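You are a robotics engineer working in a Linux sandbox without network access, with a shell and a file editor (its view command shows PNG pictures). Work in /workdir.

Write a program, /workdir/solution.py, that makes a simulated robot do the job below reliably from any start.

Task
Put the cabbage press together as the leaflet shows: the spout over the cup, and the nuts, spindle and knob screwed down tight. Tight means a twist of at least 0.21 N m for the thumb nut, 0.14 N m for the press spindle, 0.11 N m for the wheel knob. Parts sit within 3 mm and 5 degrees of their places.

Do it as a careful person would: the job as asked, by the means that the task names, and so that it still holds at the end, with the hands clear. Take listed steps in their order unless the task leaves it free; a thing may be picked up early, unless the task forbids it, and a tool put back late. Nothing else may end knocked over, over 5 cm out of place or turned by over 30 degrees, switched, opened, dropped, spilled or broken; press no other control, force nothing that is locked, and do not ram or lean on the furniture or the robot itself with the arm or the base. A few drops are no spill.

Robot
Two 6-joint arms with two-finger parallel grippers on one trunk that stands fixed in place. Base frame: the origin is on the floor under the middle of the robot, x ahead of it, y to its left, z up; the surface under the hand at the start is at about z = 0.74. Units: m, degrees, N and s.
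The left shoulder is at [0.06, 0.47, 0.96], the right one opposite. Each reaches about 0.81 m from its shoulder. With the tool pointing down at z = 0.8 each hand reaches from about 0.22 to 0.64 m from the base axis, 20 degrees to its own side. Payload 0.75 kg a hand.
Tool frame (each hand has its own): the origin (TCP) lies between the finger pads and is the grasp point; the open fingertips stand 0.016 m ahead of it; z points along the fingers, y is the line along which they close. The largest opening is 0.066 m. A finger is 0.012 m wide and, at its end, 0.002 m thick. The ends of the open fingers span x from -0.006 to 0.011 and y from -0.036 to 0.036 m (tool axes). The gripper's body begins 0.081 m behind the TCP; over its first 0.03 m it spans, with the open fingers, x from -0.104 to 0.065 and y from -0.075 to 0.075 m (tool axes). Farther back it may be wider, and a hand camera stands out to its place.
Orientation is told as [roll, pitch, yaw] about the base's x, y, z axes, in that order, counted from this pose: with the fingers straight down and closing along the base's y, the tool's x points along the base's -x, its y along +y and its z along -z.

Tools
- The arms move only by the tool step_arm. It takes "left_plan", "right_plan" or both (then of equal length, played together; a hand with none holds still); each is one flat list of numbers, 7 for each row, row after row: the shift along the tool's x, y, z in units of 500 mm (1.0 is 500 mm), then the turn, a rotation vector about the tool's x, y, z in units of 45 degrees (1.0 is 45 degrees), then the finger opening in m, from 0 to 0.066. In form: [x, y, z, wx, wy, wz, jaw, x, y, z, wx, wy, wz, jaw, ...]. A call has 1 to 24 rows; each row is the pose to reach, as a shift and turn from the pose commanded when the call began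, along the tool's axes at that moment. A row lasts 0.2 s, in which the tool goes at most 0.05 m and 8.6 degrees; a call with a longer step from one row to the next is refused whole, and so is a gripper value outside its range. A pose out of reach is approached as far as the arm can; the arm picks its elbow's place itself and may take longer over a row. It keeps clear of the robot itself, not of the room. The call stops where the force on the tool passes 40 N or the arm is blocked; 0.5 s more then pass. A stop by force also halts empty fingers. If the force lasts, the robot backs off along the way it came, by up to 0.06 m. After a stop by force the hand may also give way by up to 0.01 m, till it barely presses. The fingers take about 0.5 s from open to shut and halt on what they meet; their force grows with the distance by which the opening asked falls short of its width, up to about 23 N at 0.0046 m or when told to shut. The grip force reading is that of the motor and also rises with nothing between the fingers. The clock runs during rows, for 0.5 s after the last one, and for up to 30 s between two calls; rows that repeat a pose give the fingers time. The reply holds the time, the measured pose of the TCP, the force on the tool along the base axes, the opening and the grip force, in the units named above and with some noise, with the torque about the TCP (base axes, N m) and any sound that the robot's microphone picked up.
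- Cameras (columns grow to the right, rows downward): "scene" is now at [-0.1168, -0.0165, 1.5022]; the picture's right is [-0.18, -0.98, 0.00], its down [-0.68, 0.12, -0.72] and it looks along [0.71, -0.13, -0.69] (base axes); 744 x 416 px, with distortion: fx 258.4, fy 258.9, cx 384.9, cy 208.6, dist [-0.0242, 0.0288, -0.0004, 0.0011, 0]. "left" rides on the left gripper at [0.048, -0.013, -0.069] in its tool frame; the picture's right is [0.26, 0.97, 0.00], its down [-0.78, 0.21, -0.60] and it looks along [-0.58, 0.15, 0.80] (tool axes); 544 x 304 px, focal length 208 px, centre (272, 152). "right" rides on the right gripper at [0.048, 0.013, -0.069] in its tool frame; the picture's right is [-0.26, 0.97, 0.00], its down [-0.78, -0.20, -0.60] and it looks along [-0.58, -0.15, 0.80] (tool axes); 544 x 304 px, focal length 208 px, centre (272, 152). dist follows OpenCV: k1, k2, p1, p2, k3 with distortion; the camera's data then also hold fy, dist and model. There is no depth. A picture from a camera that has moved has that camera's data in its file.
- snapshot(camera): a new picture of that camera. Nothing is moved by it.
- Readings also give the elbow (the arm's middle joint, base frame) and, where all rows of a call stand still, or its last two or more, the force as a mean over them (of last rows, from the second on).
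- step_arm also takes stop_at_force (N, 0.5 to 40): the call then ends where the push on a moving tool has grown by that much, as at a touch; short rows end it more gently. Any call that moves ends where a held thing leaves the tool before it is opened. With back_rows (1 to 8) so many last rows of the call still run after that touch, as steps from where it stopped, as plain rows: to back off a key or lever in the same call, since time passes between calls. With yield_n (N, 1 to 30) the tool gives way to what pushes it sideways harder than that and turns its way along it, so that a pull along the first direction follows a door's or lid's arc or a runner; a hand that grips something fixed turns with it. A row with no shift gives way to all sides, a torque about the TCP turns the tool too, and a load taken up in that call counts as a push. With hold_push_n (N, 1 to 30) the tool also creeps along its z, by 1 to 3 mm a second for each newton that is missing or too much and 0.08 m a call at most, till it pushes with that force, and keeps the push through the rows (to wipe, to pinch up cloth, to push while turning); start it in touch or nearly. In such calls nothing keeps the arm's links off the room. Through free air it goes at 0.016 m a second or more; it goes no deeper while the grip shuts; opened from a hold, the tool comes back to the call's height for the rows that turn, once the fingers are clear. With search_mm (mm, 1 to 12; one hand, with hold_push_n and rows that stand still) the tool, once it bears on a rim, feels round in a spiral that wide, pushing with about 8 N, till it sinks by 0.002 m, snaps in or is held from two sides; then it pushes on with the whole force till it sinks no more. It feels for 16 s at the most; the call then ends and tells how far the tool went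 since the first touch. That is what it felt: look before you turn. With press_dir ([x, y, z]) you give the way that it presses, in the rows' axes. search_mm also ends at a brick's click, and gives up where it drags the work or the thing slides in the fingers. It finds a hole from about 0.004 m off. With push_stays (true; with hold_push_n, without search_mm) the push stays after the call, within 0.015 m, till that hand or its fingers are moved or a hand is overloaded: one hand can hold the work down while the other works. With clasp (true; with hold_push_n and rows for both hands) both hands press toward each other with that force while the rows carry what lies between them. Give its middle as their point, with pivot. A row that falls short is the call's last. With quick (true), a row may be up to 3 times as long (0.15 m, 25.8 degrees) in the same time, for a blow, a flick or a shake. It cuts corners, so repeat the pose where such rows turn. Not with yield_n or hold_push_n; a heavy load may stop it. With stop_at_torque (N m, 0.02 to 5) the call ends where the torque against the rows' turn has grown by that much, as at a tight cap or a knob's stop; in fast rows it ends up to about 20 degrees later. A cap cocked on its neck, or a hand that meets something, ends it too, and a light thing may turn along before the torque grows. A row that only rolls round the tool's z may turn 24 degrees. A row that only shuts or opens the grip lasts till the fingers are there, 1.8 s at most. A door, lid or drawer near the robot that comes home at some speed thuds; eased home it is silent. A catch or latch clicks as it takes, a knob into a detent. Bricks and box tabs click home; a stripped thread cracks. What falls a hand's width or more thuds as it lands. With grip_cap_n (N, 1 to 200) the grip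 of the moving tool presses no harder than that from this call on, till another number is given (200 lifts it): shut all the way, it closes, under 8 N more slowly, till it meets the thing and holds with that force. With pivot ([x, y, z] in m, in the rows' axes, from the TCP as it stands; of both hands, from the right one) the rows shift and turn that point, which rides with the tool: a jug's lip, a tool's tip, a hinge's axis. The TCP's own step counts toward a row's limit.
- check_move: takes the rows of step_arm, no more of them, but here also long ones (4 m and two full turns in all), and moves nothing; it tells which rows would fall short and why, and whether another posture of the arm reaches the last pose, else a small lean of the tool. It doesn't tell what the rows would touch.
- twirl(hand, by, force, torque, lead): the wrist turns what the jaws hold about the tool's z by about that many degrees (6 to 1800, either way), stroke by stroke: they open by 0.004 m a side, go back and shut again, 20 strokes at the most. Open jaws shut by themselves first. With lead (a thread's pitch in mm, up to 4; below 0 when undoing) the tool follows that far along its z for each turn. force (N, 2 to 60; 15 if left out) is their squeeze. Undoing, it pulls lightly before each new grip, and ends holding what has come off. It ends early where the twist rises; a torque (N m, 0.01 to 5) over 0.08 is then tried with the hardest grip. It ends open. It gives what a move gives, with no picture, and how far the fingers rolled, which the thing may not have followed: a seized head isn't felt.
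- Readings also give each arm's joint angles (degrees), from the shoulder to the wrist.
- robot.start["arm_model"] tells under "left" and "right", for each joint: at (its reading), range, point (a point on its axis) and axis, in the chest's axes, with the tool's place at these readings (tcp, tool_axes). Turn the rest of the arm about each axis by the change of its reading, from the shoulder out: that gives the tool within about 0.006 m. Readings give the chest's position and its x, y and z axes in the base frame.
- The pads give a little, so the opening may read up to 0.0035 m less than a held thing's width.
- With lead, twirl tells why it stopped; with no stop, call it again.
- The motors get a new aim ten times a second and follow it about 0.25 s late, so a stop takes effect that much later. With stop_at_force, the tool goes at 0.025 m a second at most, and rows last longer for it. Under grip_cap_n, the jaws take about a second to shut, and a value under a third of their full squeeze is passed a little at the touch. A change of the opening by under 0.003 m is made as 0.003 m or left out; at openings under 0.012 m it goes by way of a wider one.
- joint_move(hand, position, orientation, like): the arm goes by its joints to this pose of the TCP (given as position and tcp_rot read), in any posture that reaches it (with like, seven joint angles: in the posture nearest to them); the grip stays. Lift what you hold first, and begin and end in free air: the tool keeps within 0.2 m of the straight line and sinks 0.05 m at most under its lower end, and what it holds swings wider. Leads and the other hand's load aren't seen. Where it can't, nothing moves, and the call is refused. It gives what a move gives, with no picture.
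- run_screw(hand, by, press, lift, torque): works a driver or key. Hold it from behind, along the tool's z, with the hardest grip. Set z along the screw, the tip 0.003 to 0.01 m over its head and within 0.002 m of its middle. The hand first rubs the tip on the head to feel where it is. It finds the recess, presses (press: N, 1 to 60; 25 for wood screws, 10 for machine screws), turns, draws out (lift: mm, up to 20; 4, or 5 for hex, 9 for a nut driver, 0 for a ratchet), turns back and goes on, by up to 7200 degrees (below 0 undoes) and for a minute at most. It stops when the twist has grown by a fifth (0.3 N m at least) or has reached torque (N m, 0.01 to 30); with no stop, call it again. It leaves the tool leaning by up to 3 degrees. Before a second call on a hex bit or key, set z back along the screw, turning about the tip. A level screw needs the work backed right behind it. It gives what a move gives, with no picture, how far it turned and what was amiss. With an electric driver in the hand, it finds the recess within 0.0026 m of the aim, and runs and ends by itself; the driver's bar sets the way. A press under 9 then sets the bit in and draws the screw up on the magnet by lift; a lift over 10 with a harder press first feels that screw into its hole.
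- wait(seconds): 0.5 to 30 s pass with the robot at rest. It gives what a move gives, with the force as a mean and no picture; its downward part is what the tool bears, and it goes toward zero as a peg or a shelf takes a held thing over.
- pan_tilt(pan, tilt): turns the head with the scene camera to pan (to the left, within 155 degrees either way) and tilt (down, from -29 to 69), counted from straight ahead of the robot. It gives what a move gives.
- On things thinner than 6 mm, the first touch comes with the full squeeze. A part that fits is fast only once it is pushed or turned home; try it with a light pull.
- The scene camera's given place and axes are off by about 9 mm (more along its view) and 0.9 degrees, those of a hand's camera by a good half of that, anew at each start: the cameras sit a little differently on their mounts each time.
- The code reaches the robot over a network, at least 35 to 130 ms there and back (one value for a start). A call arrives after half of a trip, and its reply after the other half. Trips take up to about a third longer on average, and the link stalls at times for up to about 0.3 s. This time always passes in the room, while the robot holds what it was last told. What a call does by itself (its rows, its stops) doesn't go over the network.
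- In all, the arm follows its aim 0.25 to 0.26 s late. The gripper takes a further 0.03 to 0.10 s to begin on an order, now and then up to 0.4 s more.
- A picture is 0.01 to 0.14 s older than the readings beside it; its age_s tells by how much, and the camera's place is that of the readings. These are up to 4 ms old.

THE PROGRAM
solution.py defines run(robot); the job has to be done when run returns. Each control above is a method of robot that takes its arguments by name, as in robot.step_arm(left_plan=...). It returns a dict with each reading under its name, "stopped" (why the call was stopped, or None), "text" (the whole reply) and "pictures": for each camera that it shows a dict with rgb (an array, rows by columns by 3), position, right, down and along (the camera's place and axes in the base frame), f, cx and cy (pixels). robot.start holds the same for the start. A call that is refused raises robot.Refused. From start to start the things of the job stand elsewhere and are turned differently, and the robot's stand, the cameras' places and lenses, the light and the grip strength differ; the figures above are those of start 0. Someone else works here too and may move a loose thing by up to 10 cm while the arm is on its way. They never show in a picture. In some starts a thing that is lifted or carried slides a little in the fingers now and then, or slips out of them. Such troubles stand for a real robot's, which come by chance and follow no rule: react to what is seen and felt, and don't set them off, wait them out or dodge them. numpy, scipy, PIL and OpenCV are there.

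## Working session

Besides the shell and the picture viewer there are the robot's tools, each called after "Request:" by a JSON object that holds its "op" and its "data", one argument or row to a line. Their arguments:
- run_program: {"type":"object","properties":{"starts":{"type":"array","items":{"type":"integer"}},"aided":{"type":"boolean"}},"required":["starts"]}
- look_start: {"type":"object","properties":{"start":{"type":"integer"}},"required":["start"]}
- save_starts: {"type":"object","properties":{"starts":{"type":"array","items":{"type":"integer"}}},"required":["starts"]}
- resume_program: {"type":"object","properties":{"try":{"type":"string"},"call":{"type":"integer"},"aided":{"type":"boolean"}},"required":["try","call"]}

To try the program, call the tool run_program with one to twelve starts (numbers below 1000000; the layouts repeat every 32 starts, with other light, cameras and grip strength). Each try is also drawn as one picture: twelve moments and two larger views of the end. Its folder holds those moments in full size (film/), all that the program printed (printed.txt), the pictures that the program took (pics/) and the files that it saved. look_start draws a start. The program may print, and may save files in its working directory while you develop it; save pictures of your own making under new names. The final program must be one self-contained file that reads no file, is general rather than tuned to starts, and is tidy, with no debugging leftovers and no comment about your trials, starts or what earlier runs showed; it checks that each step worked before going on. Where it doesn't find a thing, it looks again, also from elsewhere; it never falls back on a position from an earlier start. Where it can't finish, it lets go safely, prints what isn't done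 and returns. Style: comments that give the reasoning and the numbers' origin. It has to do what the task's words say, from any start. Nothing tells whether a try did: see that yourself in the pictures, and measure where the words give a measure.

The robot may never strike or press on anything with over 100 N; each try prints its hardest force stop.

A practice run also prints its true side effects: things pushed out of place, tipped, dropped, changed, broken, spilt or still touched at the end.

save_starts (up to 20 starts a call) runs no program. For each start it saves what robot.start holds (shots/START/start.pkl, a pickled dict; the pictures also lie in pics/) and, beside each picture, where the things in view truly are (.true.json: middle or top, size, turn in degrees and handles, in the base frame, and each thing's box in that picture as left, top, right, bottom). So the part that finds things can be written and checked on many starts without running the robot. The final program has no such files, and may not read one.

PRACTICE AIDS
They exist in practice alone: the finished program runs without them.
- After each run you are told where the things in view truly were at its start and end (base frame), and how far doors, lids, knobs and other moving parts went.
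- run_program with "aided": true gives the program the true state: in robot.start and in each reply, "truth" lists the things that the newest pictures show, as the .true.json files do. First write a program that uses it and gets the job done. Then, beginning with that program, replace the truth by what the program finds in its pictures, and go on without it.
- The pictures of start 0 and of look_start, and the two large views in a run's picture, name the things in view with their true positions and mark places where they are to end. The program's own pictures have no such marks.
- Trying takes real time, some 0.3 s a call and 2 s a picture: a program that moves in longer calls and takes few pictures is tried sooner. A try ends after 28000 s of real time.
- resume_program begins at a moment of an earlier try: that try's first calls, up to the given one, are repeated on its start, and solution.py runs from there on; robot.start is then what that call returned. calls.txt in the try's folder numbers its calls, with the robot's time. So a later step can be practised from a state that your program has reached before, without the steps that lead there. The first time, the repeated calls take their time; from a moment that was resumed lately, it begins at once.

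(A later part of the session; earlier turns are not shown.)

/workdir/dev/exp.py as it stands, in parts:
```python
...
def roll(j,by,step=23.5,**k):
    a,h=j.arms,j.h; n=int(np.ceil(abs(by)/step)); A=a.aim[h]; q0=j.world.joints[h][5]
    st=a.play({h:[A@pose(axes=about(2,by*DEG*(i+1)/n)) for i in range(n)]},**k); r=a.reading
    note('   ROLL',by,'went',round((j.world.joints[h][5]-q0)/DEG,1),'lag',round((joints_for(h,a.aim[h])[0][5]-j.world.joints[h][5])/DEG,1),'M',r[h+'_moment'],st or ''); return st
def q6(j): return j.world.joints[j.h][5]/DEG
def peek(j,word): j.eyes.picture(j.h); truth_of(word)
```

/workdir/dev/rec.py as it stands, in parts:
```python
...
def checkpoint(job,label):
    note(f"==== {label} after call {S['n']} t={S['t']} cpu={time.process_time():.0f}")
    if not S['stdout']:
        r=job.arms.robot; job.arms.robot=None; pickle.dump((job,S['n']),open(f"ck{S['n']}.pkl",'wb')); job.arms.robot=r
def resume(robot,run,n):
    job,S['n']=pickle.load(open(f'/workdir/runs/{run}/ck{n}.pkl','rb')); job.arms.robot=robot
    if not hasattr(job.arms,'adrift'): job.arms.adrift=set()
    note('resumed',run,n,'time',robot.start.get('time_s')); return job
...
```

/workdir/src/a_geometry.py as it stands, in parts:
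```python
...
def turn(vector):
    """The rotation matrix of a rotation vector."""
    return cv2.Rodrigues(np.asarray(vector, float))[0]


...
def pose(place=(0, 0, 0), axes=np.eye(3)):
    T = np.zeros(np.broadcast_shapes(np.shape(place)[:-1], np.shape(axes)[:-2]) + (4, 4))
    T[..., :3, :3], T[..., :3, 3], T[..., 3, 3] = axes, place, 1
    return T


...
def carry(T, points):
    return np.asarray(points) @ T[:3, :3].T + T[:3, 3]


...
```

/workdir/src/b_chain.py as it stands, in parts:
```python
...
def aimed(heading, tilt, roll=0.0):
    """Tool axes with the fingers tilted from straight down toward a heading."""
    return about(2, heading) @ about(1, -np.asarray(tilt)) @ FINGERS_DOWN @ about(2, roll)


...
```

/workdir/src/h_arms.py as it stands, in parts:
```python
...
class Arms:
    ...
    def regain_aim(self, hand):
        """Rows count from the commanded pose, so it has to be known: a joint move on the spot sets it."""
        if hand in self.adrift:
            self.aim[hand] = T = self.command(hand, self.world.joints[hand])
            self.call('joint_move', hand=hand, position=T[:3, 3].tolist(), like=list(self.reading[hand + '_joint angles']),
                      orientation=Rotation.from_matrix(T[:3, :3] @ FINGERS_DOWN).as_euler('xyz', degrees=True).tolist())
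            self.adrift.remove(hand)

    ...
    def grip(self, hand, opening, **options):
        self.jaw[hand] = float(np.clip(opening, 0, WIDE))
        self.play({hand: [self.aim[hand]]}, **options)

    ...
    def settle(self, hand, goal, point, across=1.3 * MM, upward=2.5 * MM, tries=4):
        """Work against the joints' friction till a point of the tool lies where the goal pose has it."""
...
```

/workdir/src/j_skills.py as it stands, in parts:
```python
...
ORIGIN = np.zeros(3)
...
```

Request:
{"op": "resume_program", "data": {
  "try": "033_start7",
  "call": 337,
  "aided": true
}}

```text
start 7: the program ran to its end; ended at 711 s after 8 calls; force stops 0; side effects: cp beam is still touched; picture: runs/036_start7/film.png
truly, at the start (base frame, m): juice cup middle [0.356, 0.288, 0.753], turned 63.0 degrees; juice pan middle [0.335, 0.474, 0.755], turned -17.0 degrees; slatted press basket middle [0.497, 0.325, 0.771], turned 174.0 degrees; press plunger middle [0.276, -0.071, 0.772], turned -90.0 degrees; column sleeve middle [0.506, -0.073, 0.812], turned -83.0 degrees; column sleeve middle [0.513, -0.128, 0.812], turned -83.0 degrees; cross beam middle [0.367, -0.142, 0.748], turned -93.0 degrees; hand wheel middle [0.269, -0.186, 0.747], turned -107.0 degrees; thumb nut middle [0.559, 0.132, 0.747], turned 41.0 degrees; thumb nut middle [0.244, 0.024, 0.747], turned -93.0 degrees; press spindle middle [0.593, -0.195, 0.753], turned 23.0 degrees; wheel knob middle [0.266, 0.339, 0.751], turned 47.0 degrees; press base middle [0.419, 0.11, 0.823], turned -90.0 degrees; peg board middle [0.514, -0.133, 0.758], turned -83.0 degrees; press leaflet middle [0.706, 0.134, 0.873], turned -91.0 degrees; red dip pot middle [0.52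, 0.57, 0.762], turned -90.0 degrees
truly, at the end (base frame, m): juice cup middle [0.368, 0.11, 0.767], turned 45.0 degrees; juice pan middle [0.435, 0.11, 0.795], turned -90.0 degrees; slatted press basket middle [0.445, 0.11, 0.821], turned 91.0 degrees; press plunger middle [0.446, 0.108, 0.827], turned -60.0 degrees; column sleeve middle [0.445, 0.195, 0.814], turned -147.0 degrees; column sleeve middle [0.445, 0.025, 0.814], turned -45.0 degrees; cross beam middle [0.445, 0.109, 0.883], turned -90.0 degrees; hand wheel middle [0.269, -0.186, 0.747], turned -107.0 degrees; thumb nut middle [0.445, 0.195, 0.905], turned 131.0 degrees; press spindle middle [0.593, -0.195, 0.753], turned 23.0 degrees; wheel knob middle [0.266, 0.339, 0.751], turned 47.0 degrees; press base middle [0.419, 0.11, 0.823], turned -90.0 degrees; press leaflet middle [0.706, 0.134, 0.873], turned -91.0 degrees; peg board middle [0.511, -0.132, 0.758], turned -82.0 degrees; red dip pot middle [0.52, 0.57, 0.762], turned -90.0 degrees
```

```bash
cd /workdir; grep -vE 'picture|0.559' runs/036*/log.txt | sed -E 's/ +/ /g' | cut -c1-600
```

```text
resumed 033_start7 337 time 490.6
travel right [ 0.29 -0.4 1.06] spare 2.0 rows 21
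 #338 t=496.1 R n=24 p=[ 237.9 -414.8 1067.1] F=[4.4, 1.7, 4.0] w=34.1/0.1 
 #339 t=497.5 R n=3 p=[ 285.7 -401.3 1063. ] F=[-5.6, -1.0, -4.2] w=34.1/0.1 
==== parked after call 339 t=497.5 cpu=1
 #340 t=567.2 twirl L n=0 p=[452.6 200.4 909. ] F=[3.3, 0.6, 6.4] w=65.6/0.1 {'by': 900, 'force': 15, 'lead': 1.25, 'torque': 0.3} fingers rolled: 103.0 | strokes: 5
 TWIRL {'stopped': None, 'time_s': 567.2, 'left_position': [0.4529, 0.1997, 0.9069], 'left_tcp_rot': [-6.5, -0.6, 145.7], 'left_ft_force': [3.3, 0.6, 6.4], 'left_mean force': [3.15, 0.07, 5.65], 'left_moment': [-0.19, 0.18, -0.07], 'left_gripper_width': 0.0656, 'left_gripper_force': 0.1, 'left_joint angles': [37.2, 28.1, 0.0, 79.6, -6.7, 73.3, -175.2], 'left_elbow': [0.214, 0.3529, 1.197], 'fingers rolled': 103.0, 'strokes': 5}
 TRUTH thumb nut [0.445, 0.195, 0.905] yaw 132.0 tilt 0 [0.898, 0.913] 
==== tw after call 341 t=567.2 cpu=1
 #342 t=629.1 twirl L n=0 p=[448.8 191.1 909.5] F=[1.1, -0.4, 0.9] w=65.9/0.1 {'by': 900, 'force': 15, 'lead': 1.25, 'torque': 0.3} fingers rolled: 3.0 | strokes: 3
 TWIRL {'stopped': None, 'time_s': 629.1, 'left_position': [0.4492, 0.1903, 0.9075], 'left_tcp_rot': [-7.2, -1.4, 144.1], 'left_ft_force': [1.1, -0.4, 0.9], 'left_mean force': [0.23, 0.37, 0.27], 'left_moment': [0.11, 0.01, 0.14], 'left_gripper_width': 0.0659, 'left_gripper_force': 0.1, 'left_joint angles': [38.6, 29.0, 0.0, 77.9, -7.4, 74.9, -175.3], 'left_elbow': [0.2139, 0.347, 1.1929], 'fingers rolled': 3.0, 'strokes': 3}
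 TRUTH thumb nut [0.445, 0.195, 0.905] yaw 132.0 tilt 0 [0.898, 0.913] 
==== tw after call 343 t=629.1 cpu=1
 #344 t=710.4 twirl L n=0 p=[451.2 196. 910.4] F=[1.3, 2.2, 0.8] w=65.9/0.2 {'by': 900, 'force': 15, 'lead': 1.25, 'torque': 0.3} fingers rolled: 2.0 | strokes: 3
 TWIRL {'stopped': None, 'time_s': 710.4, 'left_position': [0.4518, 0.1952, 0.9087], 'left_tcp_rot': [-8.4, -2.5, 144.5], 'left_ft_force': [1.3, 2.2, 0.8], 'left_mean force': [-0.11, 1.39, 0.66], 'left_moment': [0.0, -0.12, 0.03], 'left_gripper_width': 0.0659, 'left_gripper_force': 0.2, 'left_joint angles': [38.5, 29.7, 0.0, 76.8, -8.5, 76.6, -175.1], 'left_elbow': [0.217, 0.3448, 1.1913], 'fingers rolled': 2.0, 'strokes': 3}
 TRUTH thumb nut [0.445, 0.195, 0.905] yaw 131.0 tilt 0 [0.898, 0.913] 
==== tw after call 345 t=710.4 cpu=1
```

```bash
cd /workdir; cat > solution.py <<'E'
import sys; sys.path.insert(0,'/workdir/dev')
from exp import *
def run(robot):
    j=resume(robot,'036_start7',339); w=j.world; a=j.arms; h=j.h; name='nut 2'
    for k in range(9):
        st=roll(j,160-q6(j),hold_push_n=2,grip_cap_n=10); peek(j,'nut')
        if st: break
        a.grip(h,.038); st=roll(j,-160-q6(j))
        if st: break
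        a.grip(h,0); checkpoint(j,'stroke')
E
```

```text
(no output)
```

Request:
{"op": "resume_program", "data": {
  "try": "036_start7",
  "call": 339,
  "aided": true
}}

```text
start 7: the program ran to its end; ended at 545 s after 22 calls; force stops 0; side effects: cp beam is still touched; picture: runs/037_start7/film.png
truly, at the start (base frame, m): juice cup middle [0.356, 0.288, 0.753], turned 63.0 degrees; juice pan middle [0.335, 0.474, 0.755], turned -17.0 degrees; slatted press basket middle [0.497, 0.325, 0.771], turned 174.0 degrees; press plunger middle [0.276, -0.071, 0.772], turned -90.0 degrees; column sleeve middle [0.506, -0.073, 0.812], turned -83.0 degrees; column sleeve middle [0.513, -0.128, 0.812], turned -83.0 degrees; cross beam middle [0.367, -0.142, 0.748], turned -93.0 degrees; hand wheel middle [0.269, -0.186, 0.747], turned -107.0 degrees; thumb nut middle [0.559, 0.132, 0.747], turned 41.0 degrees; thumb nut middle [0.244, 0.024, 0.747], turned -93.0 degrees; press spindle middle [0.593, -0.195, 0.753], turned 23.0 degrees; wheel knob middle [0.266, 0.339, 0.751], turned 47.0 degrees; press base middle [0.419, 0.11, 0.823], turned -90.0 degrees; peg board middle [0.514, -0.133, 0.758], turned -83.0 degrees; press leaflet middle [0.706, 0.134, 0.873], turned -91.0 degrees; red dip pot middle [0.52, 0.57, 0.762], turned -90.0 degrees
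truly, at the end (base frame, m): juice cup middle [0.368, 0.11, 0.767], turned 45.0 degrees; juice pan middle [0.435, 0.11, 0.795], turned -90.0 degrees; slatted press basket middle [0.445, 0.11, 0.821], turned 91.0 degrees; press plunger middle [0.446, 0.108, 0.827], turned -60.0 degrees; column sleeve middle [0.445, 0.195, 0.814], turned -147.0 degrees; column sleeve middle [0.445, 0.025, 0.814], turned -44.0 degrees; cross beam middle [0.446, 0.109, 0.883], turned -90.0 degrees; hand wheel middle [0.269, -0.186, 0.747], turned -107.0 degrees; thumb nut middle [0.445, 0.195, 0.903], turned 47.0 degrees; press spindle middle [0.593, -0.195, 0.753], turned 23.0 degrees; wheel knob middle [0.266, 0.339, 0.751], turned 47.0 degrees; press base middle [0.419, 0.11, 0.823], turned -90.0 degrees; press leaflet middle [0.706, 0.134, 0.873], turned -91.0 degrees; peg board middle [0.511, -0.132, 0.758], turned -82.0 degrees; red dip pot middle [0.52, 0.57, 0.762], turned -90.0 degrees
```

```bash
cd /workdir; grep -vE 'picture|0.559' runs/037*/log.txt | sed -E 's/ +/ /g' | cut -c1-260
```

```text
resumed 036_start7 339 time 497.5
 #340 t=499.1 L n=5 p=[449.8 194.3 916.1] F=[2.9, -3.7, 6.7] w=27.4/11.3 {'hold_push_n': 2, 'grip_cap_n': 10} 
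 ROLL 106.51449738470896 went 105.7 lag 0.0 M [0.13, 0.08, 0.11] 
 TRUTH thumb nut [0.445, 0.195, 0.905] yaw 125.0 tilt 0 [0.898, 0.913] 
 #342 t=500.4 L n=1 p=[449. 195.7 914.8] F=[2.2, -0.9, 1.9] w=38.4/0.0 
 #343 t=503.8 L n=14 p=[448. 196.7 912.7] F=[-0.8, 0.0, 1.3] w=38.4/0.0 
 ROLL -319.64776703737266 went -318.3 lag -1.8 M [0.03, -0.1, -0.15] 
 #344 t=505.5 L n=1 p=[446.7 195.7 912.5] F=[-2.2, 1.6, 2.1] w=27.5/8.8 
==== stroke after call 344 t=505.5 cpu=1
 #345 t=508.9 L n=14 p=[446.9 195. 910.2] F=[-1.2, 0.1, 7.6] w=27.5/9.3 {'hold_push_n': 2, 'grip_cap_n': 10} 
 ROLL 319.78637651379256 went 318.8 lag 0.0 M [0.05, 0.19, 0.14] 
 TRUTH thumb nut [0.445, 0.195, 0.904] yaw 164.0 tilt 0 [0.897, 0.912] 
 #347 t=510.0 L n=1 p=[448.2 195.6 907.9] F=[-0.9, -0.4, 3.2] w=37.4/0.1 
 #348 t=513.6 L n=14 p=[449.8 200.7 907.8] F=[-1.2, 2.0, 4.1] w=37.8/0.4 
 ROLL -320.02623316660265 went -319.4 lag -1.7 M [-0.04, 0.07, -0.23] 
 #349 t=518.9 L n=1 p=[446.6 196.3 907.9] F=[-0.9, 0.6, 5.9] w=26.9/8.9 
==== stroke after call 349 t=518.9 cpu=1
 #350 t=522.9 L n=14 p=[450.7 194.2 908.2] F=[3.7, -3.9, -0.1] w=27.4/10.4 {'hold_push_n': 2, 'grip_cap_n': 10} 
 ROLL 320.08644512703006 went 319.9 lag 0.0 M [0.07, -0.01, 0.15] 
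 TRUTH thumb nut [0.445, 0.195, 0.903] yaw -86.0 tilt 0 [0.896, 0.911] 
 #352 t=523.9 L n=1 p=[448.3 195.8 908.1] F=[-0.2, -0.7, 1.5] w=38.4/0.1 
 #353 t=527.4 L n=14 p=[449.9 199.1 907.9] F=[1.0, 0.3, 2.4] w=38.4/0.0 
 ROLL -319.8534968706644 went -318.6 lag -1.3 M [0.02, -0.11, -0.13] 
 #354 t=533.8 L n=1 p=[447.2 195.1 907.9] F=[-1.4, -0.5, 1.0] w=27.8/8.5 
==== stroke after call 354 t=533.8 cpu=1
 #355 t=537.2 L n=14 p=[447.6 195.1 908. ] F=[-2.5, 1.3, 3.9] w=27.4/9.7 {'hold_push_n': 2, 'grip_cap_n': 10} 
 ROLL 319.5600693667841 went 318.4 lag 0.0 M [0.1, 0.04, 0.16] 
 TRUTH thumb nut [0.445, 0.195, 0.903] yaw 21.0 tilt 0 [0.895, 0.91] 
 #357 t=538.5 L n=1 p=[447.2 194.2 908.1] F=[-2.6, 0.1, 3.7] w=38.2/0.0 
 #358 t=542.5 L n=14 p=[444.8 193.4 906.5] F=[-2.7, 0.9, 3.0] w=44.3/11.3 
 ROLL -319.78869985493657 went -318.7 lag -2.0 M [0.05, 0.15, -0.56] 
 #359 t=543.4 L n=1 p=[444.8 193.4 906.5] F=[-1.6, 0.1, 3.3] w=44.3/10.8 
==== stroke after call 359 t=543.4 cpu=1
 #360 t=544.6 L n=14 p=[447.5 197.6 905.1] F=[1.1, -0.3, -0.5] w=33.1/6.6 {'hold_push_n': 2, 'grip_cap_n': 10} STOP stopped in row 3 (left hand): the held thing left the tool; the commanded pose is now the measured one stopped in row 3 (left hand): the held th
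 ROLL 318.9583026172887 went 26.4 lag 0.0 M [-0.06, -0.06, -0.21] stopped in row 3 (left hand): the held thing left the tool; the commanded pose is now the measured one
 TRUTH thumb nut [0.445, 0.195, 0.903] yaw 47.0 tilt 0 [0.895, 0.91] 
```

```bash
cd /workdir; cat >> dev/exp.py <<'E'
def centre(j,x,y,z):
    w,a,h=j.world,j.arms,j.h; T=w.at(h); 
    g=pose(carry(w.at('base'),np.array([x,y,z])*MM),aimed(0,0)); 
    from scipy.spatial.transform import Rotation as Ro
    R=turn(np.cross(T[:3,2],-EZ))@T[:3,:3]; g[:3,:3]=R
    return a.settle(h,g,ORIGIN,across=1.5*MM,upward=2*MM,tries=2)
E
cat > solution.py <<'E'
import sys; sys.path.insert(0,'/workdir/dev')
from exp import *
def run(robot):
    j=resume(robot,'036_start7',339); w=j.world; a=j.arms; h=j.h; name='nut 2'
    for k,cap in enumerate([10]*8+[14,18,24,200]):
        st=roll(j,(160-q6(j)) if k<8 else 60); peek(j,'nut')
        if st: break
        a.grip(h,.046); a.regain_aim(h); st=roll(j,-160-q6(j)); centre(j,0,85,173)
        if st: break
        a.grip(h,0,grip_cap_n=cap); checkpoint(j,'stroke')
    roll(j,60); peek(j,'nut')
E
```

```text
(no output)
```

Request:
{"op": "resume_program", "data": {
  "try": "036_start7",
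  "call": 339,
  "aided": true
}}

```text
start 7: the program ran to its end; ended at 579 s after 45 calls; force stops 0; side effects: cp nut1 is still touched; picture: runs/038_start7/film.png
truly, at the start (base frame, m): juice cup middle [0.356, 0.288, 0.753], turned 63.0 degrees; juice pan middle [0.335, 0.474, 0.755], turned -17.0 degrees; slatted press basket middle [0.497, 0.325, 0.771], turned 174.0 degrees; press plunger middle [0.276, -0.071, 0.772], turned -90.0 degrees; column sleeve middle [0.506, -0.073, 0.812], turned -83.0 degrees; column sleeve middle [0.513, -0.128, 0.812], turned -83.0 degrees; cross beam middle [0.367, -0.142, 0.748], turned -93.0 degrees; hand wheel middle [0.269, -0.186, 0.747], turned -107.0 degrees; thumb nut middle [0.559, 0.132, 0.747], turned 41.0 degrees; thumb nut middle [0.244, 0.024, 0.747], turned -93.0 degrees; press spindle middle [0.593, -0.195, 0.753], turned 23.0 degrees; wheel knob middle [0.266, 0.339, 0.751], turned 47.0 degrees; press base middle [0.419, 0.11, 0.823], turned -90.0 degrees; peg board middle [0.514, -0.133, 0.758], turned -83.0 degrees; press leaflet middle [0.706, 0.134, 0.873], turned -91.0 degrees; red dip pot middle [0.52, 0.57, 0.762], turned -90.0 degrees
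truly, at the end (base frame, m): juice cup middle [0.366, 0.11, 0.767], turned 47.0 degrees; juice pan middle [0.433, 0.112, 0.795], turned -88.0 degrees; slatted press basket middle [0.444, 0.112, 0.821], turned 93.0 degrees; press plunger middle [0.444, 0.11, 0.827], turned -58.0 degrees; column sleeve middle [0.441, 0.198, 0.814], turned -146.0 degrees; column sleeve middle [0.445, 0.028, 0.814], turned -43.0 degrees; cross beam middle [0.443, 0.113, 0.883], turned -88.0 degrees; hand wheel middle [0.269, -0.186, 0.747], turned -107.0 degrees; thumb nut middle [0.44, 0.198, 0.898], turned -151.0 degrees; press spindle middle [0.593, -0.195, 0.753], turned 23.0 degrees; wheel knob middle [0.266, 0.339, 0.751], turned 47.0 degrees; press base middle [0.417, 0.112, 0.823], turned -88.0 degrees; press leaflet middle [0.706, 0.134, 0.873], turned -91.0 degrees; peg board middle [0.511, -0.132, 0.758], turned -82.0 degrees; red dip pot middle [0.52, 0.57, 0.762], turned -90.0 degrees
```

```bash
cd /workdir; grep -vE 'picture|0.559|settle' runs/038*/log.txt | sed -E 's/ +/ /g' | cut -c1-200
```

```text
resumed 036_start7 339 time 497.5
 #340 t=499.3 L n=5 p=[449.5 194.3 916.3] F=[-0.4, -1.5, -5.0] w=27.0/33.0 
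 ROLL 106.51449738470896 went 106.2 lag 0.0 M [-0.01, -0.1, 0.13] 
 TRUTH thumb nut [0.445, 0.195, 0.905] yaw 125.0 tilt 0 [0.898, 0.913] 
 #342 t=500.6 L n=1 p=[447.3 196.5 916.8] F=[-0.4, 1.1, -1.0] w=46.1/0.0 
 #343 t=501.4 joint_move L n=0 p=[446.8 196.9 916.8] F=[-2.2, 1.3, -0.7] w=46.1/0.0 {'position': [0.45, 0.194, 0.925], 'like': [37.0, 26.9, 0.0, 80.1, -4.3, 73.5, -159.7], 'orientation': [-3.507, 2.40
 #344 t=504.9 L n=14 p=[447.2 196.8 917.3] F=[-3.6, 3.3, -1.0] w=46.1/0.0 
 ROLL -319.68201491350453 went -318.9 lag -0.8 M [-0.03, -0.06, -0.11] 
 #345 t=505.8 L n=1 p=[447.6 195.9 912.8] F=[1.5, -0.8, 3.2] w=46.1/0.0 
 #346 t=507.8 L n=1 p=[446.9 195.3 912.4] F=[-0.4, 1.2, 3.1] w=27.5/7.8 {'grip_cap_n': 10} 
==== stroke after call 346 t=507.8 cpu=1
 #347 t=511.4 L n=14 p=[447. 195.1 911.4] F=[-3.0, 2.8, -0.5] w=27.5/7.7 
 ROLL 319.87049514487296 went 319.3 lag 0.4 M [-0.05, -0.1, 0.16] 
 TRUTH thumb nut [0.445, 0.195, 0.904] yaw 165.0 tilt 0 [0.897, 0.912] 
 #349 t=512.7 L n=1 p=[446.5 195.5 911.2] F=[-2.3, 1.4, 0.0] w=45.4/0.1 
 #350 t=516.1 L n=14 p=[445.7 195.3 910.4] F=[-0.5, 0.4, 1.0] w=45.4/0.0 
 ROLL -319.36942286505655 went -318.3 lag -0.7 M [0.1, 0.09, -0.12] 
 #351 t=517.0 L n=1 p=[447.2 194.4 914.3] F=[-2.1, 0.7, -4.2] w=45.4/0.0 
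 #352 t=519.2 L n=1 p=[448.5 193.1 915. ] F=[-1.5, 1.0, -0.7] w=27.8/8.4 {'grip_cap_n': 10} 
==== stroke after call 352 t=519.2 cpu=1
 #353 t=522.9 L n=14 p=[448.1 194.6 914.3] F=[-2.4, 1.9, 0.5] w=27.5/10.2 
 ROLL 318.577364351604 went 318.2 lag 0.5 M [0.19, 0.0, 0.12] 
 TRUTH thumb nut [0.445, 0.195, 0.903] yaw -159.0 tilt 0 [0.896, 0.911] 
 #355 t=524.2 L n=1 p=[448.6 194.3 914.4] F=[4.0, -3.5, -2.6] w=46.6/0.0 
 #356 t=527.8 L n=14 p=[449.6 194.2 916.4] F=[8.0, -5.1, -0.8] w=46.6/0.0 
 ROLL -319.89898755123323 went -319.1 lag -0.6 M [0.04, 0.1, -0.1] 
 #357 t=528.6 L n=1 p=[447.8 195.7 912.7] F=[9.7, -5.3, 0.5] w=46.6/0.0 
 #358 t=530.7 L n=1 p=[446.6 195.5 912.4] F=[8.4, -5.5, 0.4] w=28.2/8.5 {'grip_cap_n': 10} 
==== stroke after call 358 t=530.7 cpu=1
 #359 t=534.1 L n=14 p=[446.5 195. 912.1] F=[8.0, -5.6, -0.3] w=27.7/9.5 
 ROLL 319.89619919355005 went 319.2 lag 0.7 M [0.01, 0.13, 0.14] 
 TRUTH thumb nut [0.445, 0.195, 0.902] yaw -120.0 tilt 0 [0.895, 0.91] 
 #361 t=535.4 L n=1 p=[446.6 195.2 912.1] F=[8.2, -5.2, -1.6] w=45.8/0.0 
 #362 t=538.9 L n=14 p=[445.1 195.2 912.3] F=[3.8, -2.8, -1.1] w=45.8/0.0 
 ROLL -319.5157007381182 went -318.1 lag -1.0 M [0.11, 0.03, -0.13] 
 #363 t=539.7 L n=1 p=[447.5 195. 912.6] F=[2.3, -2.1, -1.3] w=45.8/0.2 
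 #364 t=541.8 L n=1 p=[447.9 193.8 912.9] F=[2.2, -2.9, 0.6] w=28.2/8.7 {'grip_cap_n': 10} 
==== stroke after call 364 t=541.8 cpu=1
 #365 t=545.2 L n=14 p=[448.3 194.9 912.4] F=[-0.3, 0.1, 0.5] w=28.2/7.8 
 ROLL 319.46182728670465 went 318.7 lag 0.6 M [0.17, 0.02, 0.09] 
 TRUTH thumb nut [0.445, 0.195, 0.901] yaw -80.0 tilt 0 [0.893, 0.908] 
 #367 t=546.4 L n=1 p=[448.2 195.4 912.5] F=[0.3, -1.9, -2.1] w=46.1/0.1 
 #368 t=549.9 L n=14 p=[448.7 196.3 912.7] F=[-0.6, 0.1, -1.9] w=46.1/0.0 
 ROLL -319.6298213790167 went -318.7 lag -0.7 M [-0.06, -0.04, -0.07] 
 #369 t=550.8 L n=1 p=[448.4 196.1 912.7] F=[3.1, -1.1, -0.5] w=46.1/0.0 
 #370 t=552.8 L n=1 p=[447. 194.7 912.9] F=[4.8, -2.2, -0.2] w=28.6/8.9 {'grip_cap_n': 10} 
==== stroke after call 370 t=552.8 cpu=1
 #371 t=556.3 L n=14 p=[447.1 194.8 912.7] F=[-1.7, 2.3, -0.6] w=28.6/9.1 
 ROLL 319.7363011253261 went 318.7 lag 1.0 M [-0.13, -0.12, 0.12] 
 TRUTH thumb nut [0.445, 0.195, 0.9] yaw -39.0 tilt 0 [0.892, 0.907] 
 #373 t=557.5 L n=1 p=[447.1 194.9 912.8] F=[2.3, -2.1, -0.9] w=45.8/0.0 
 #374 t=561.0 L n=14 p=[447.1 194.2 913.4] F=[4.2, -2.6, -0.8] w=45.8/0.2 
 ROLL -319.70036243116624 went -318.8 lag -0.7 M [0.01, 0.05, -0.09] 
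 #375 t=563.0 L n=1 p=[447. 195.4 913.4] F=[4.1, -1.8, -0.5] w=28.8/9.1 {'grip_cap_n': 10} 
==== stroke after call 375 t=563.0 cpu=1
 #376 t=566.5 L n=14 p=[446.8 195.1 912.9] F=[1.1, -0.6, 0.1] w=28.8/9.0 
 ROLL 319.6830533233576 went 318.7 lag 0.9 M [-0.14, 0.05, 0.13] 
 TRUTH thumb nut [0.445, 0.195, 0.899] yaw 4.0 tilt 0 [0.891, 0.906] 
 #378 t=567.7 L n=1 p=[446.9 195.3 913.1] F=[-0.9, 1.8, -2.4] w=45.8/0.1 
 #379 t=571.2 L n=14 p=[446.1 195.4 913.7] F=[-1.6, 2.2, -1.9] w=45.8/0.1 
 ROLL -319.5246621821533 went -318.3 lag -0.8 M [-0.03, -0.08, -0.12] 
 #380 t=573.2 L n=1 p=[447.7 194.1 913.6] F=[0.3, -0.5, 0.5] w=28.3/8.5 {'grip_cap_n': 10} 
==== stroke after call 380 t=573.2 cpu=1
 #381 t=577.2 L n=14 p=[460.8 199.6 916.9] F=[-3.2, 2.3, -2.0] w=10.9/0.9 STOP stopped in row 14 (left hand): the held thing left the tool; the commanded pose is now the measured one stopped in row 14
 ROLL 319.18283526686173 went 317.3 lag 0.0 M [-0.14, -0.06, -0.08] stopped in row 14 (left hand): the held thing left the tool; the commanded pose is now the measured one
 TRUTH thumb nut [0.44, 0.198, 0.898] yaw -151.0 tilt 0 [0.891, 0.906] 
 #383 t=578.4 L n=3 p=[460.3 196. 917.3] F=[-1.5, -0.9, -2.5] w=0.0/6.0 left hand out of reach, approached as far as the arm can: row 2 (row 2: joint 6 at its end (1 is at the shoulder); short by 0.00
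 ROLL 60 went 16.9 lag 0.0 M [-0.26, -0.1, 0.14] out of reach
 TRUTH thumb nut [0.44, 0.198, 0.898] yaw -151.0 tilt 0 [0.891, 0.906] 
```

```bash
cd /workdir; cat > solution.py <<'E'
import sys; sys.path.insert(0,'/workdir/dev')
from exp import *
def run(robot):
    j=resume(robot,'038_start7',380); w=j.world; a=j.arms; h=j.h; name='nut 2'
    a.grip(h,0,grip_cap_n=200)
    roll(j,20,stop_at_torque=.3); roll(j,40,stop_at_torque=.2); roll(j,40,stop_at_torque=.12); peek(j,'nut'); checkpoint(j,'near')
    for k in range(24):
        st=roll(j,4); peek(j,'nut')
        if st: break
E
```

```text
(no output)
```

Request:
{"op": "resume_program", "data": {
  "try": "038_start7",
  "call": 380,
  "aided": true
}}

```text
start 7: the program ran to its end; ended at 603 s after 53 calls; force stops 0; side effects: cp nut1 is still touched; picture: runs/039_start7/film.png
truly, at the start (base frame, m): juice cup middle [0.356, 0.288, 0.753], turned 63.0 degrees; juice pan middle [0.335, 0.474, 0.755], turned -17.0 degrees; slatted press basket middle [0.497, 0.325, 0.771], turned 174.0 degrees; press plunger middle [0.276, -0.071, 0.772], turned -90.0 degrees; column sleeve middle [0.506, -0.073, 0.812], turned -83.0 degrees; column sleeve middle [0.513, -0.128, 0.812], turned -83.0 degrees; cross beam middle [0.367, -0.142, 0.748], turned -93.0 degrees; hand wheel middle [0.269, -0.186, 0.747], turned -107.0 degrees; thumb nut middle [0.559, 0.132, 0.747], turned 41.0 degrees; thumb nut middle [0.244, 0.024, 0.747], turned -93.0 degrees; press spindle middle [0.593, -0.195, 0.753], turned 23.0 degrees; wheel knob middle [0.266, 0.339, 0.751], turned 47.0 degrees; press base middle [0.419, 0.11, 0.823], turned -90.0 degrees; peg board middle [0.514, -0.133, 0.758],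 turned -83.0 degrees; press leaflet middle [0.706, 0.134, 0.873], turned -91.0 degrees; red dip pot middle [0.52, 0.57, 0.762], turned -90.0 degrees
truly, at the end (base frame, m): juice cup middle [0.368, 0.11, 0.767], turned 45.0 degrees; juice pan middle [0.435, 0.11, 0.795], turned -90.0 degrees; slatted press basket middle [0.445, 0.11, 0.821], turned 91.0 degrees; press plunger middle [0.446, 0.108, 0.827], turned -60.0 degrees; column sleeve middle [0.445, 0.195, 0.814], turned -147.0 degrees; column sleeve middle [0.445, 0.025, 0.814], turned -45.0 degrees; cross beam middle [0.446, 0.11, 0.883], turned -90.0 degrees; hand wheel middle [0.269, -0.186, 0.747], turned -107.0 degrees; thumb nut middle [0.445, 0.195, 0.898], turned -155.0 degrees; press spindle middle [0.593, -0.195, 0.753], turned 23.0 degrees; wheel knob middle [0.266, 0.339, 0.751], turned 47.0 degrees; press base middle [0.419, 0.11, 0.823], turned -90.0 degrees; press leaflet middle [0.706, 0.134, 0.873], turned -91.0 degrees; peg board middle [0.511, -0.132, 0.758], turned -82.0 degrees; red dip pot middle [0.52, 0.57, 0.762], turned -90.0 degrees
```

```bash
cd /workdir; grep -vE 'picture|0.559|settle' runs/039*/log.txt | sed -E 's/ +/ /g; s/TRUTH thumb nut//; s/tilt 0 //' | cut -c1-140 | paste - - - | cut -c1-330
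```

```text
resumed 038_start7 380 time 573.2	 #381 t=574.1 L n=1 p=[447.6 194. 913.9] F=[0.7, -1.5, 0.1] w=27.7/32.4 {'grip_cap_n': 200} 	 #382 t=575.0 L n=1 p=[447.3 193.6 913.8] F=[3.2, -3.9, 1.2] w=27.5/31.6 {'stop_at_torque': 0.3} 
 ROLL 20 went 18.9 lag 0.7 M [-0.03, -0.04, 0.14] 	 #383 t=576.1 L n=2 p=[446.1 193.3 913.4] F=[-0.4, -0.2, -0.1] w=27.2/30.3 {'stop_at_torque': 0.2} 	 ROLL 40 went 39.7 lag 1.0 M [-0.13, 0.06, 0.15] 
 #384 t=577.1 L n=2 p=[445. 194.3 913.6] F=[-1.2, 0.8, 0.1] w=27.0/30.6 {'stop_at_torque': 0.12} 	 ROLL 40 went 40.4 lag 0.7 M [-0.13, -0.09, 0.17] 	  [0.445, 0.195, 0.898] yaw -91.0 [0.891, 0.906] 
==== near after call 385 t=577.1 cpu=1	 #386 t=578.2 L n=1 p=[445. 194.3 913.6] F=[1.0, -2.1, 0.9] w=27.0/30.4 	 ROLL 4 went 4.0 lag 0.6 M [-0.1, 0.01, 0.18] 
  [0.445, 0.195, 0.898] yaw -95.0 [0.891, 0.906] 	 #388 t=579.2 L n=1 p=[445. 194.5 913.5] F=[2.0, -1.9, 1.3] w=27.0/29.7 	 ROLL 4 went 3.9 lag 0.7 M [-0.14, -0.02, 0.15] 
  [0.445, 0.195, 0.898] yaw -99.0 [0.891, 0.906] 	 #390 t=580.3 L n=1 p=[444.9 194.7 913.5] F=[0.3, -1.2, -1.0] w=27.0/30.3 	 ROLL 4 went 4.2 lag 0.5 M [-0.19, -0.12, 0.21] 
  [0.445, 0.195, 0.898] yaw -103.0 [0.891, 0.906] 	 #392 t=581.3 L n=1 p=[444.9 194.8 913.5] F=[2.5, -1.9, 0.2] w=27.0/30.6 	 ROLL 4 went 3.9 lag 0.6 M [-0.17, -0.01, 0.14] 
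  [0.445, 0.195, 0.898] yaw -107.0 [0.891, 0.906] 	 #394 t=582.4 L n=1 p=[444.9 194.9 913.4] F=[2.1, -2.1, -0.2] w=27.0/29.6 	 ROLL 4 went 4.1 lag 0.6 M [0.0, -0.04, 0.14] 
  [0.445, 0.195, 0.898] yaw -111.0 [0.891, 0.906] 	 #396 t=583.5 L n=1 p=[444.9 195. 913.4] F=[-1.3, 0.9, -0.6] w=27.0/30.3 	 ROLL 4 went 4.0 lag 0.6 M [-0.23, -0.07, 0.15] 
  [0.445, 0.195, 0.898] yaw -114.0 [0.891, 0.906] 	 #398 t=584.5 L n=1 p=[444.9 195.2 913.4] F=[1.0, 0.0, -0.5] w=27.0/29.8 	 ROLL 4 went 3.7 lag 0.8 M [-0.08, 0.06, 0.23] 
  [0.445, 0.195, 0.898] yaw -118.0 [0.891, 0.906] 	 #400 t=585.6 L n=1 p=[444.9 195.4 913.4] F=[-2.9, 1.7, -0.1] w=27.0/29.7 	 ROLL 4 went 4.1 lag 0.7 M [-0.16, -0.06, 0.18] 
  [0.445, 0.195, 0.898] yaw -122.0 [0.891, 0.906] 	 #402 t=586.8 L n=1 p=[445.2 195.6 913.4] F=[-1.2, 0.7, -0.5] w=27.0/30.7 	 ROLL 4 went 4.1 lag 0.6 M [-0.14, 0.01, 0.22] 
  [0.445, 0.195, 0.898] yaw -126.0 [0.891, 0.906] 	 #404 t=587.8 L n=1 p=[445.3 195.8 913.4] F=[-0.4, 1.1, 0.5] w=27.0/30.1 	 ROLL 4 went 3.9 lag 0.7 M [-0.05, -0.03, 0.25] 
  [0.445, 0.195, 0.898] yaw -130.0 [0.891, 0.906] 	 #406 t=588.8 L n=1 p=[445.4 195.9 913.5] F=[0.1, 0.1, 0.1] w=27.0/30.1 	 ROLL 4 went 3.8 lag 0.9 M [0.1, 0.02, 0.26] 
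  [0.445, 0.195, 0.898] yaw -133.0 [0.891, 0.906] 	 #408 t=589.8 L n=1 p=[445.5 196. 913.5] F=[-3.9, 2.5, -0.6] w=27.0/29.9 	 ROLL 4 went 4.0 lag 0.9 M [-0.04, -0.03, 0.28] 
  [0.445, 0.195, 0.898] yaw -136.0 [0.891, 0.906] 	 #410 t=591.0 L n=1 p=[445.6 196. 913.5] F=[-1.8, 1.2, -0.7] w=27.0/29.8 	 ROLL 4 went 4.3 lag 0.7 M [0.15, 0.04, 0.31] 
  [0.445, 0.195, 0.898] yaw -139.0 [0.891, 0.906] 	 #412 t=592.0 L n=1 p=[445.7 196. 913.5] F=[-2.9, 1.9, 0.1] w=27.0/30.2 	 ROLL 4 went 3.8 lag 0.9 M [0.03, 0.06, 0.36] 
  [0.445, 0.195, 0.898] yaw -142.0 [0.891, 0.906] 	 #414 t=593.1 L n=1 p=[445.7 196.1 913.6] F=[-3.3, 1.7, 0.5] w=27.0/30.3 	 ROLL 4 went 3.6 lag 1.2 M [0.08, 0.03, 0.35] 
  [0.445, 0.195, 0.898] yaw -144.0 [0.891, 0.906] 	 #416 t=594.1 L n=1 p=[445.9 196.1 913.6] F=[0.4, -1.1, -0.4] w=27.0/29.5 	 ROLL 4 went 4.2 lag 1.0 M [0.13, 0.03, 0.44] 
  [0.445, 0.195, 0.898] yaw -147.0 [0.891, 0.906] 	 #418 t=595.2 L n=1 p=[446.2 196. 913.6] F=[1.8, -2.6, 0.3] w=27.0/29.7 	 ROLL 4 went 3.9 lag 1.1 M [0.11, 0.09, 0.48] 
  [0.445, 0.195, 0.898] yaw -149.0 [0.891, 0.906] 	 #420 t=596.2 L n=1 p=[446.3 195.8 913.8] F=[1.1, -1.9, -0.5] w=27.0/30.8 	 ROLL 4 went 3.5 lag 1.6 M [0.1, 0.09, 0.53] 
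  [0.445, 0.195, 0.898] yaw -152.0 [0.891, 0.906] 	 #422 t=597.2 L n=1 p=[446.1 196.1 913.9] F=[-5.2, 4.6, 0.5] w=27.4/30.3 	 ROLL 4 went 4.4 lag 1.2 M [0.0, -0.18, 0.47] 
  [0.445, 0.195, 0.898] yaw -154.0 [0.891, 0.906] 	 #424 t=598.3 L n=1 p=[445.9 196.5 913.6] F=[0.7, -0.5, 1.0] w=27.5/31.5 	 ROLL 4 went 4.0 lag 1.2 M [-0.1, -0.07, 0.59] 
  [0.445, 0.195, 0.898] yaw -154.0 [0.891, 0.906] 	 #426 t=599.3 L n=1 p=[445.7 197.1 913.7] F=[1.3, -1.1, 1.4] w=27.8/32.1 	 ROLL 4 went 3.9 lag 1.3 M [-0.1, -0.09, 0.52] 
  [0.445, 0.195, 0.898] yaw -155.0 [0.891, 0.906] 	 #428 t=600.4 L n=1 p=[445.6 198.1 913.7] F=[-5.5, 4.4, 0.2] w=27.5/31.4 	 ROLL 4 went 4.3 lag 1.0 M [-0.12, -0.15, 0.28] 
  [0.445, 0.195, 0.898] yaw -155.0 [0.891, 0.906] 	 #430 t=601.4 L n=1 p=[445.7 199.3 913.6] F=[-3.4, 3.0, 0.2] w=26.9/29.3 	 ROLL 4 went 4.5 lag 0.5 M [-0.03, -0.17, 0.24] 
  [0.445, 0.195, 0.898] yaw -155.0 [0.891, 0.906] 	 #432 t=602.7 L n=1 p=[446.1 200.2 913.5] F=[-2.9, 2.7, 1.7] w=26.6/28.0 	 ROLL 4 went 3.7 lag 0.8 M [-0.08, -0.15, 0.29] 
  [0.445, 0.195, 0.898] yaw -155.0 [0.891, 0.906] 		
```

```bash
cd /workdir; ls; wc -l src/*.py dev/*.py
```

```text
bak
crop.py
dev
geo.pkl
kin0.py
lst.py
mounts.pkl
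pics
runs
shots
solution.py
src
start0
v
views.pkl
   214 src/a_geometry.py
    79 src/b_chain.py
   183 src/c_pictures.py
    88 src/d_shapes.py
   144 src/e_world.py
    55 src/f_sight.py
   123 src/g2_plans.py
    60 src/g_room.py
   194 src/h_arms.py
    72 src/i_eyes.py
    39 src/j_skills.py
    10 dev/aimerr.py
    61 dev/ba.py
    20 dev/bench.py
    16 dev/calw.py
    12 dev/err.py
    38 dev/err2.py
    81 dev/exp.py
    41 dev/fing.py
    49 dev/geo.py
    20 dev/guard.py
    16 dev/lag.py
    20 dev/lay.py
    11 dev/mont.py
    52 dev/proto.py
    44 dev/rec.py
    32 dev/sag.py
    22 dev/show.py
    14 dev/showfit.py
    17 dev/stick.py
     9 dev/stick2.py
    10 dev/t1.py
    43 dev/t2.py
    15 dev/t3.py
    15 dev/t4.py
    65 dev/xl.py
  1984 total
```

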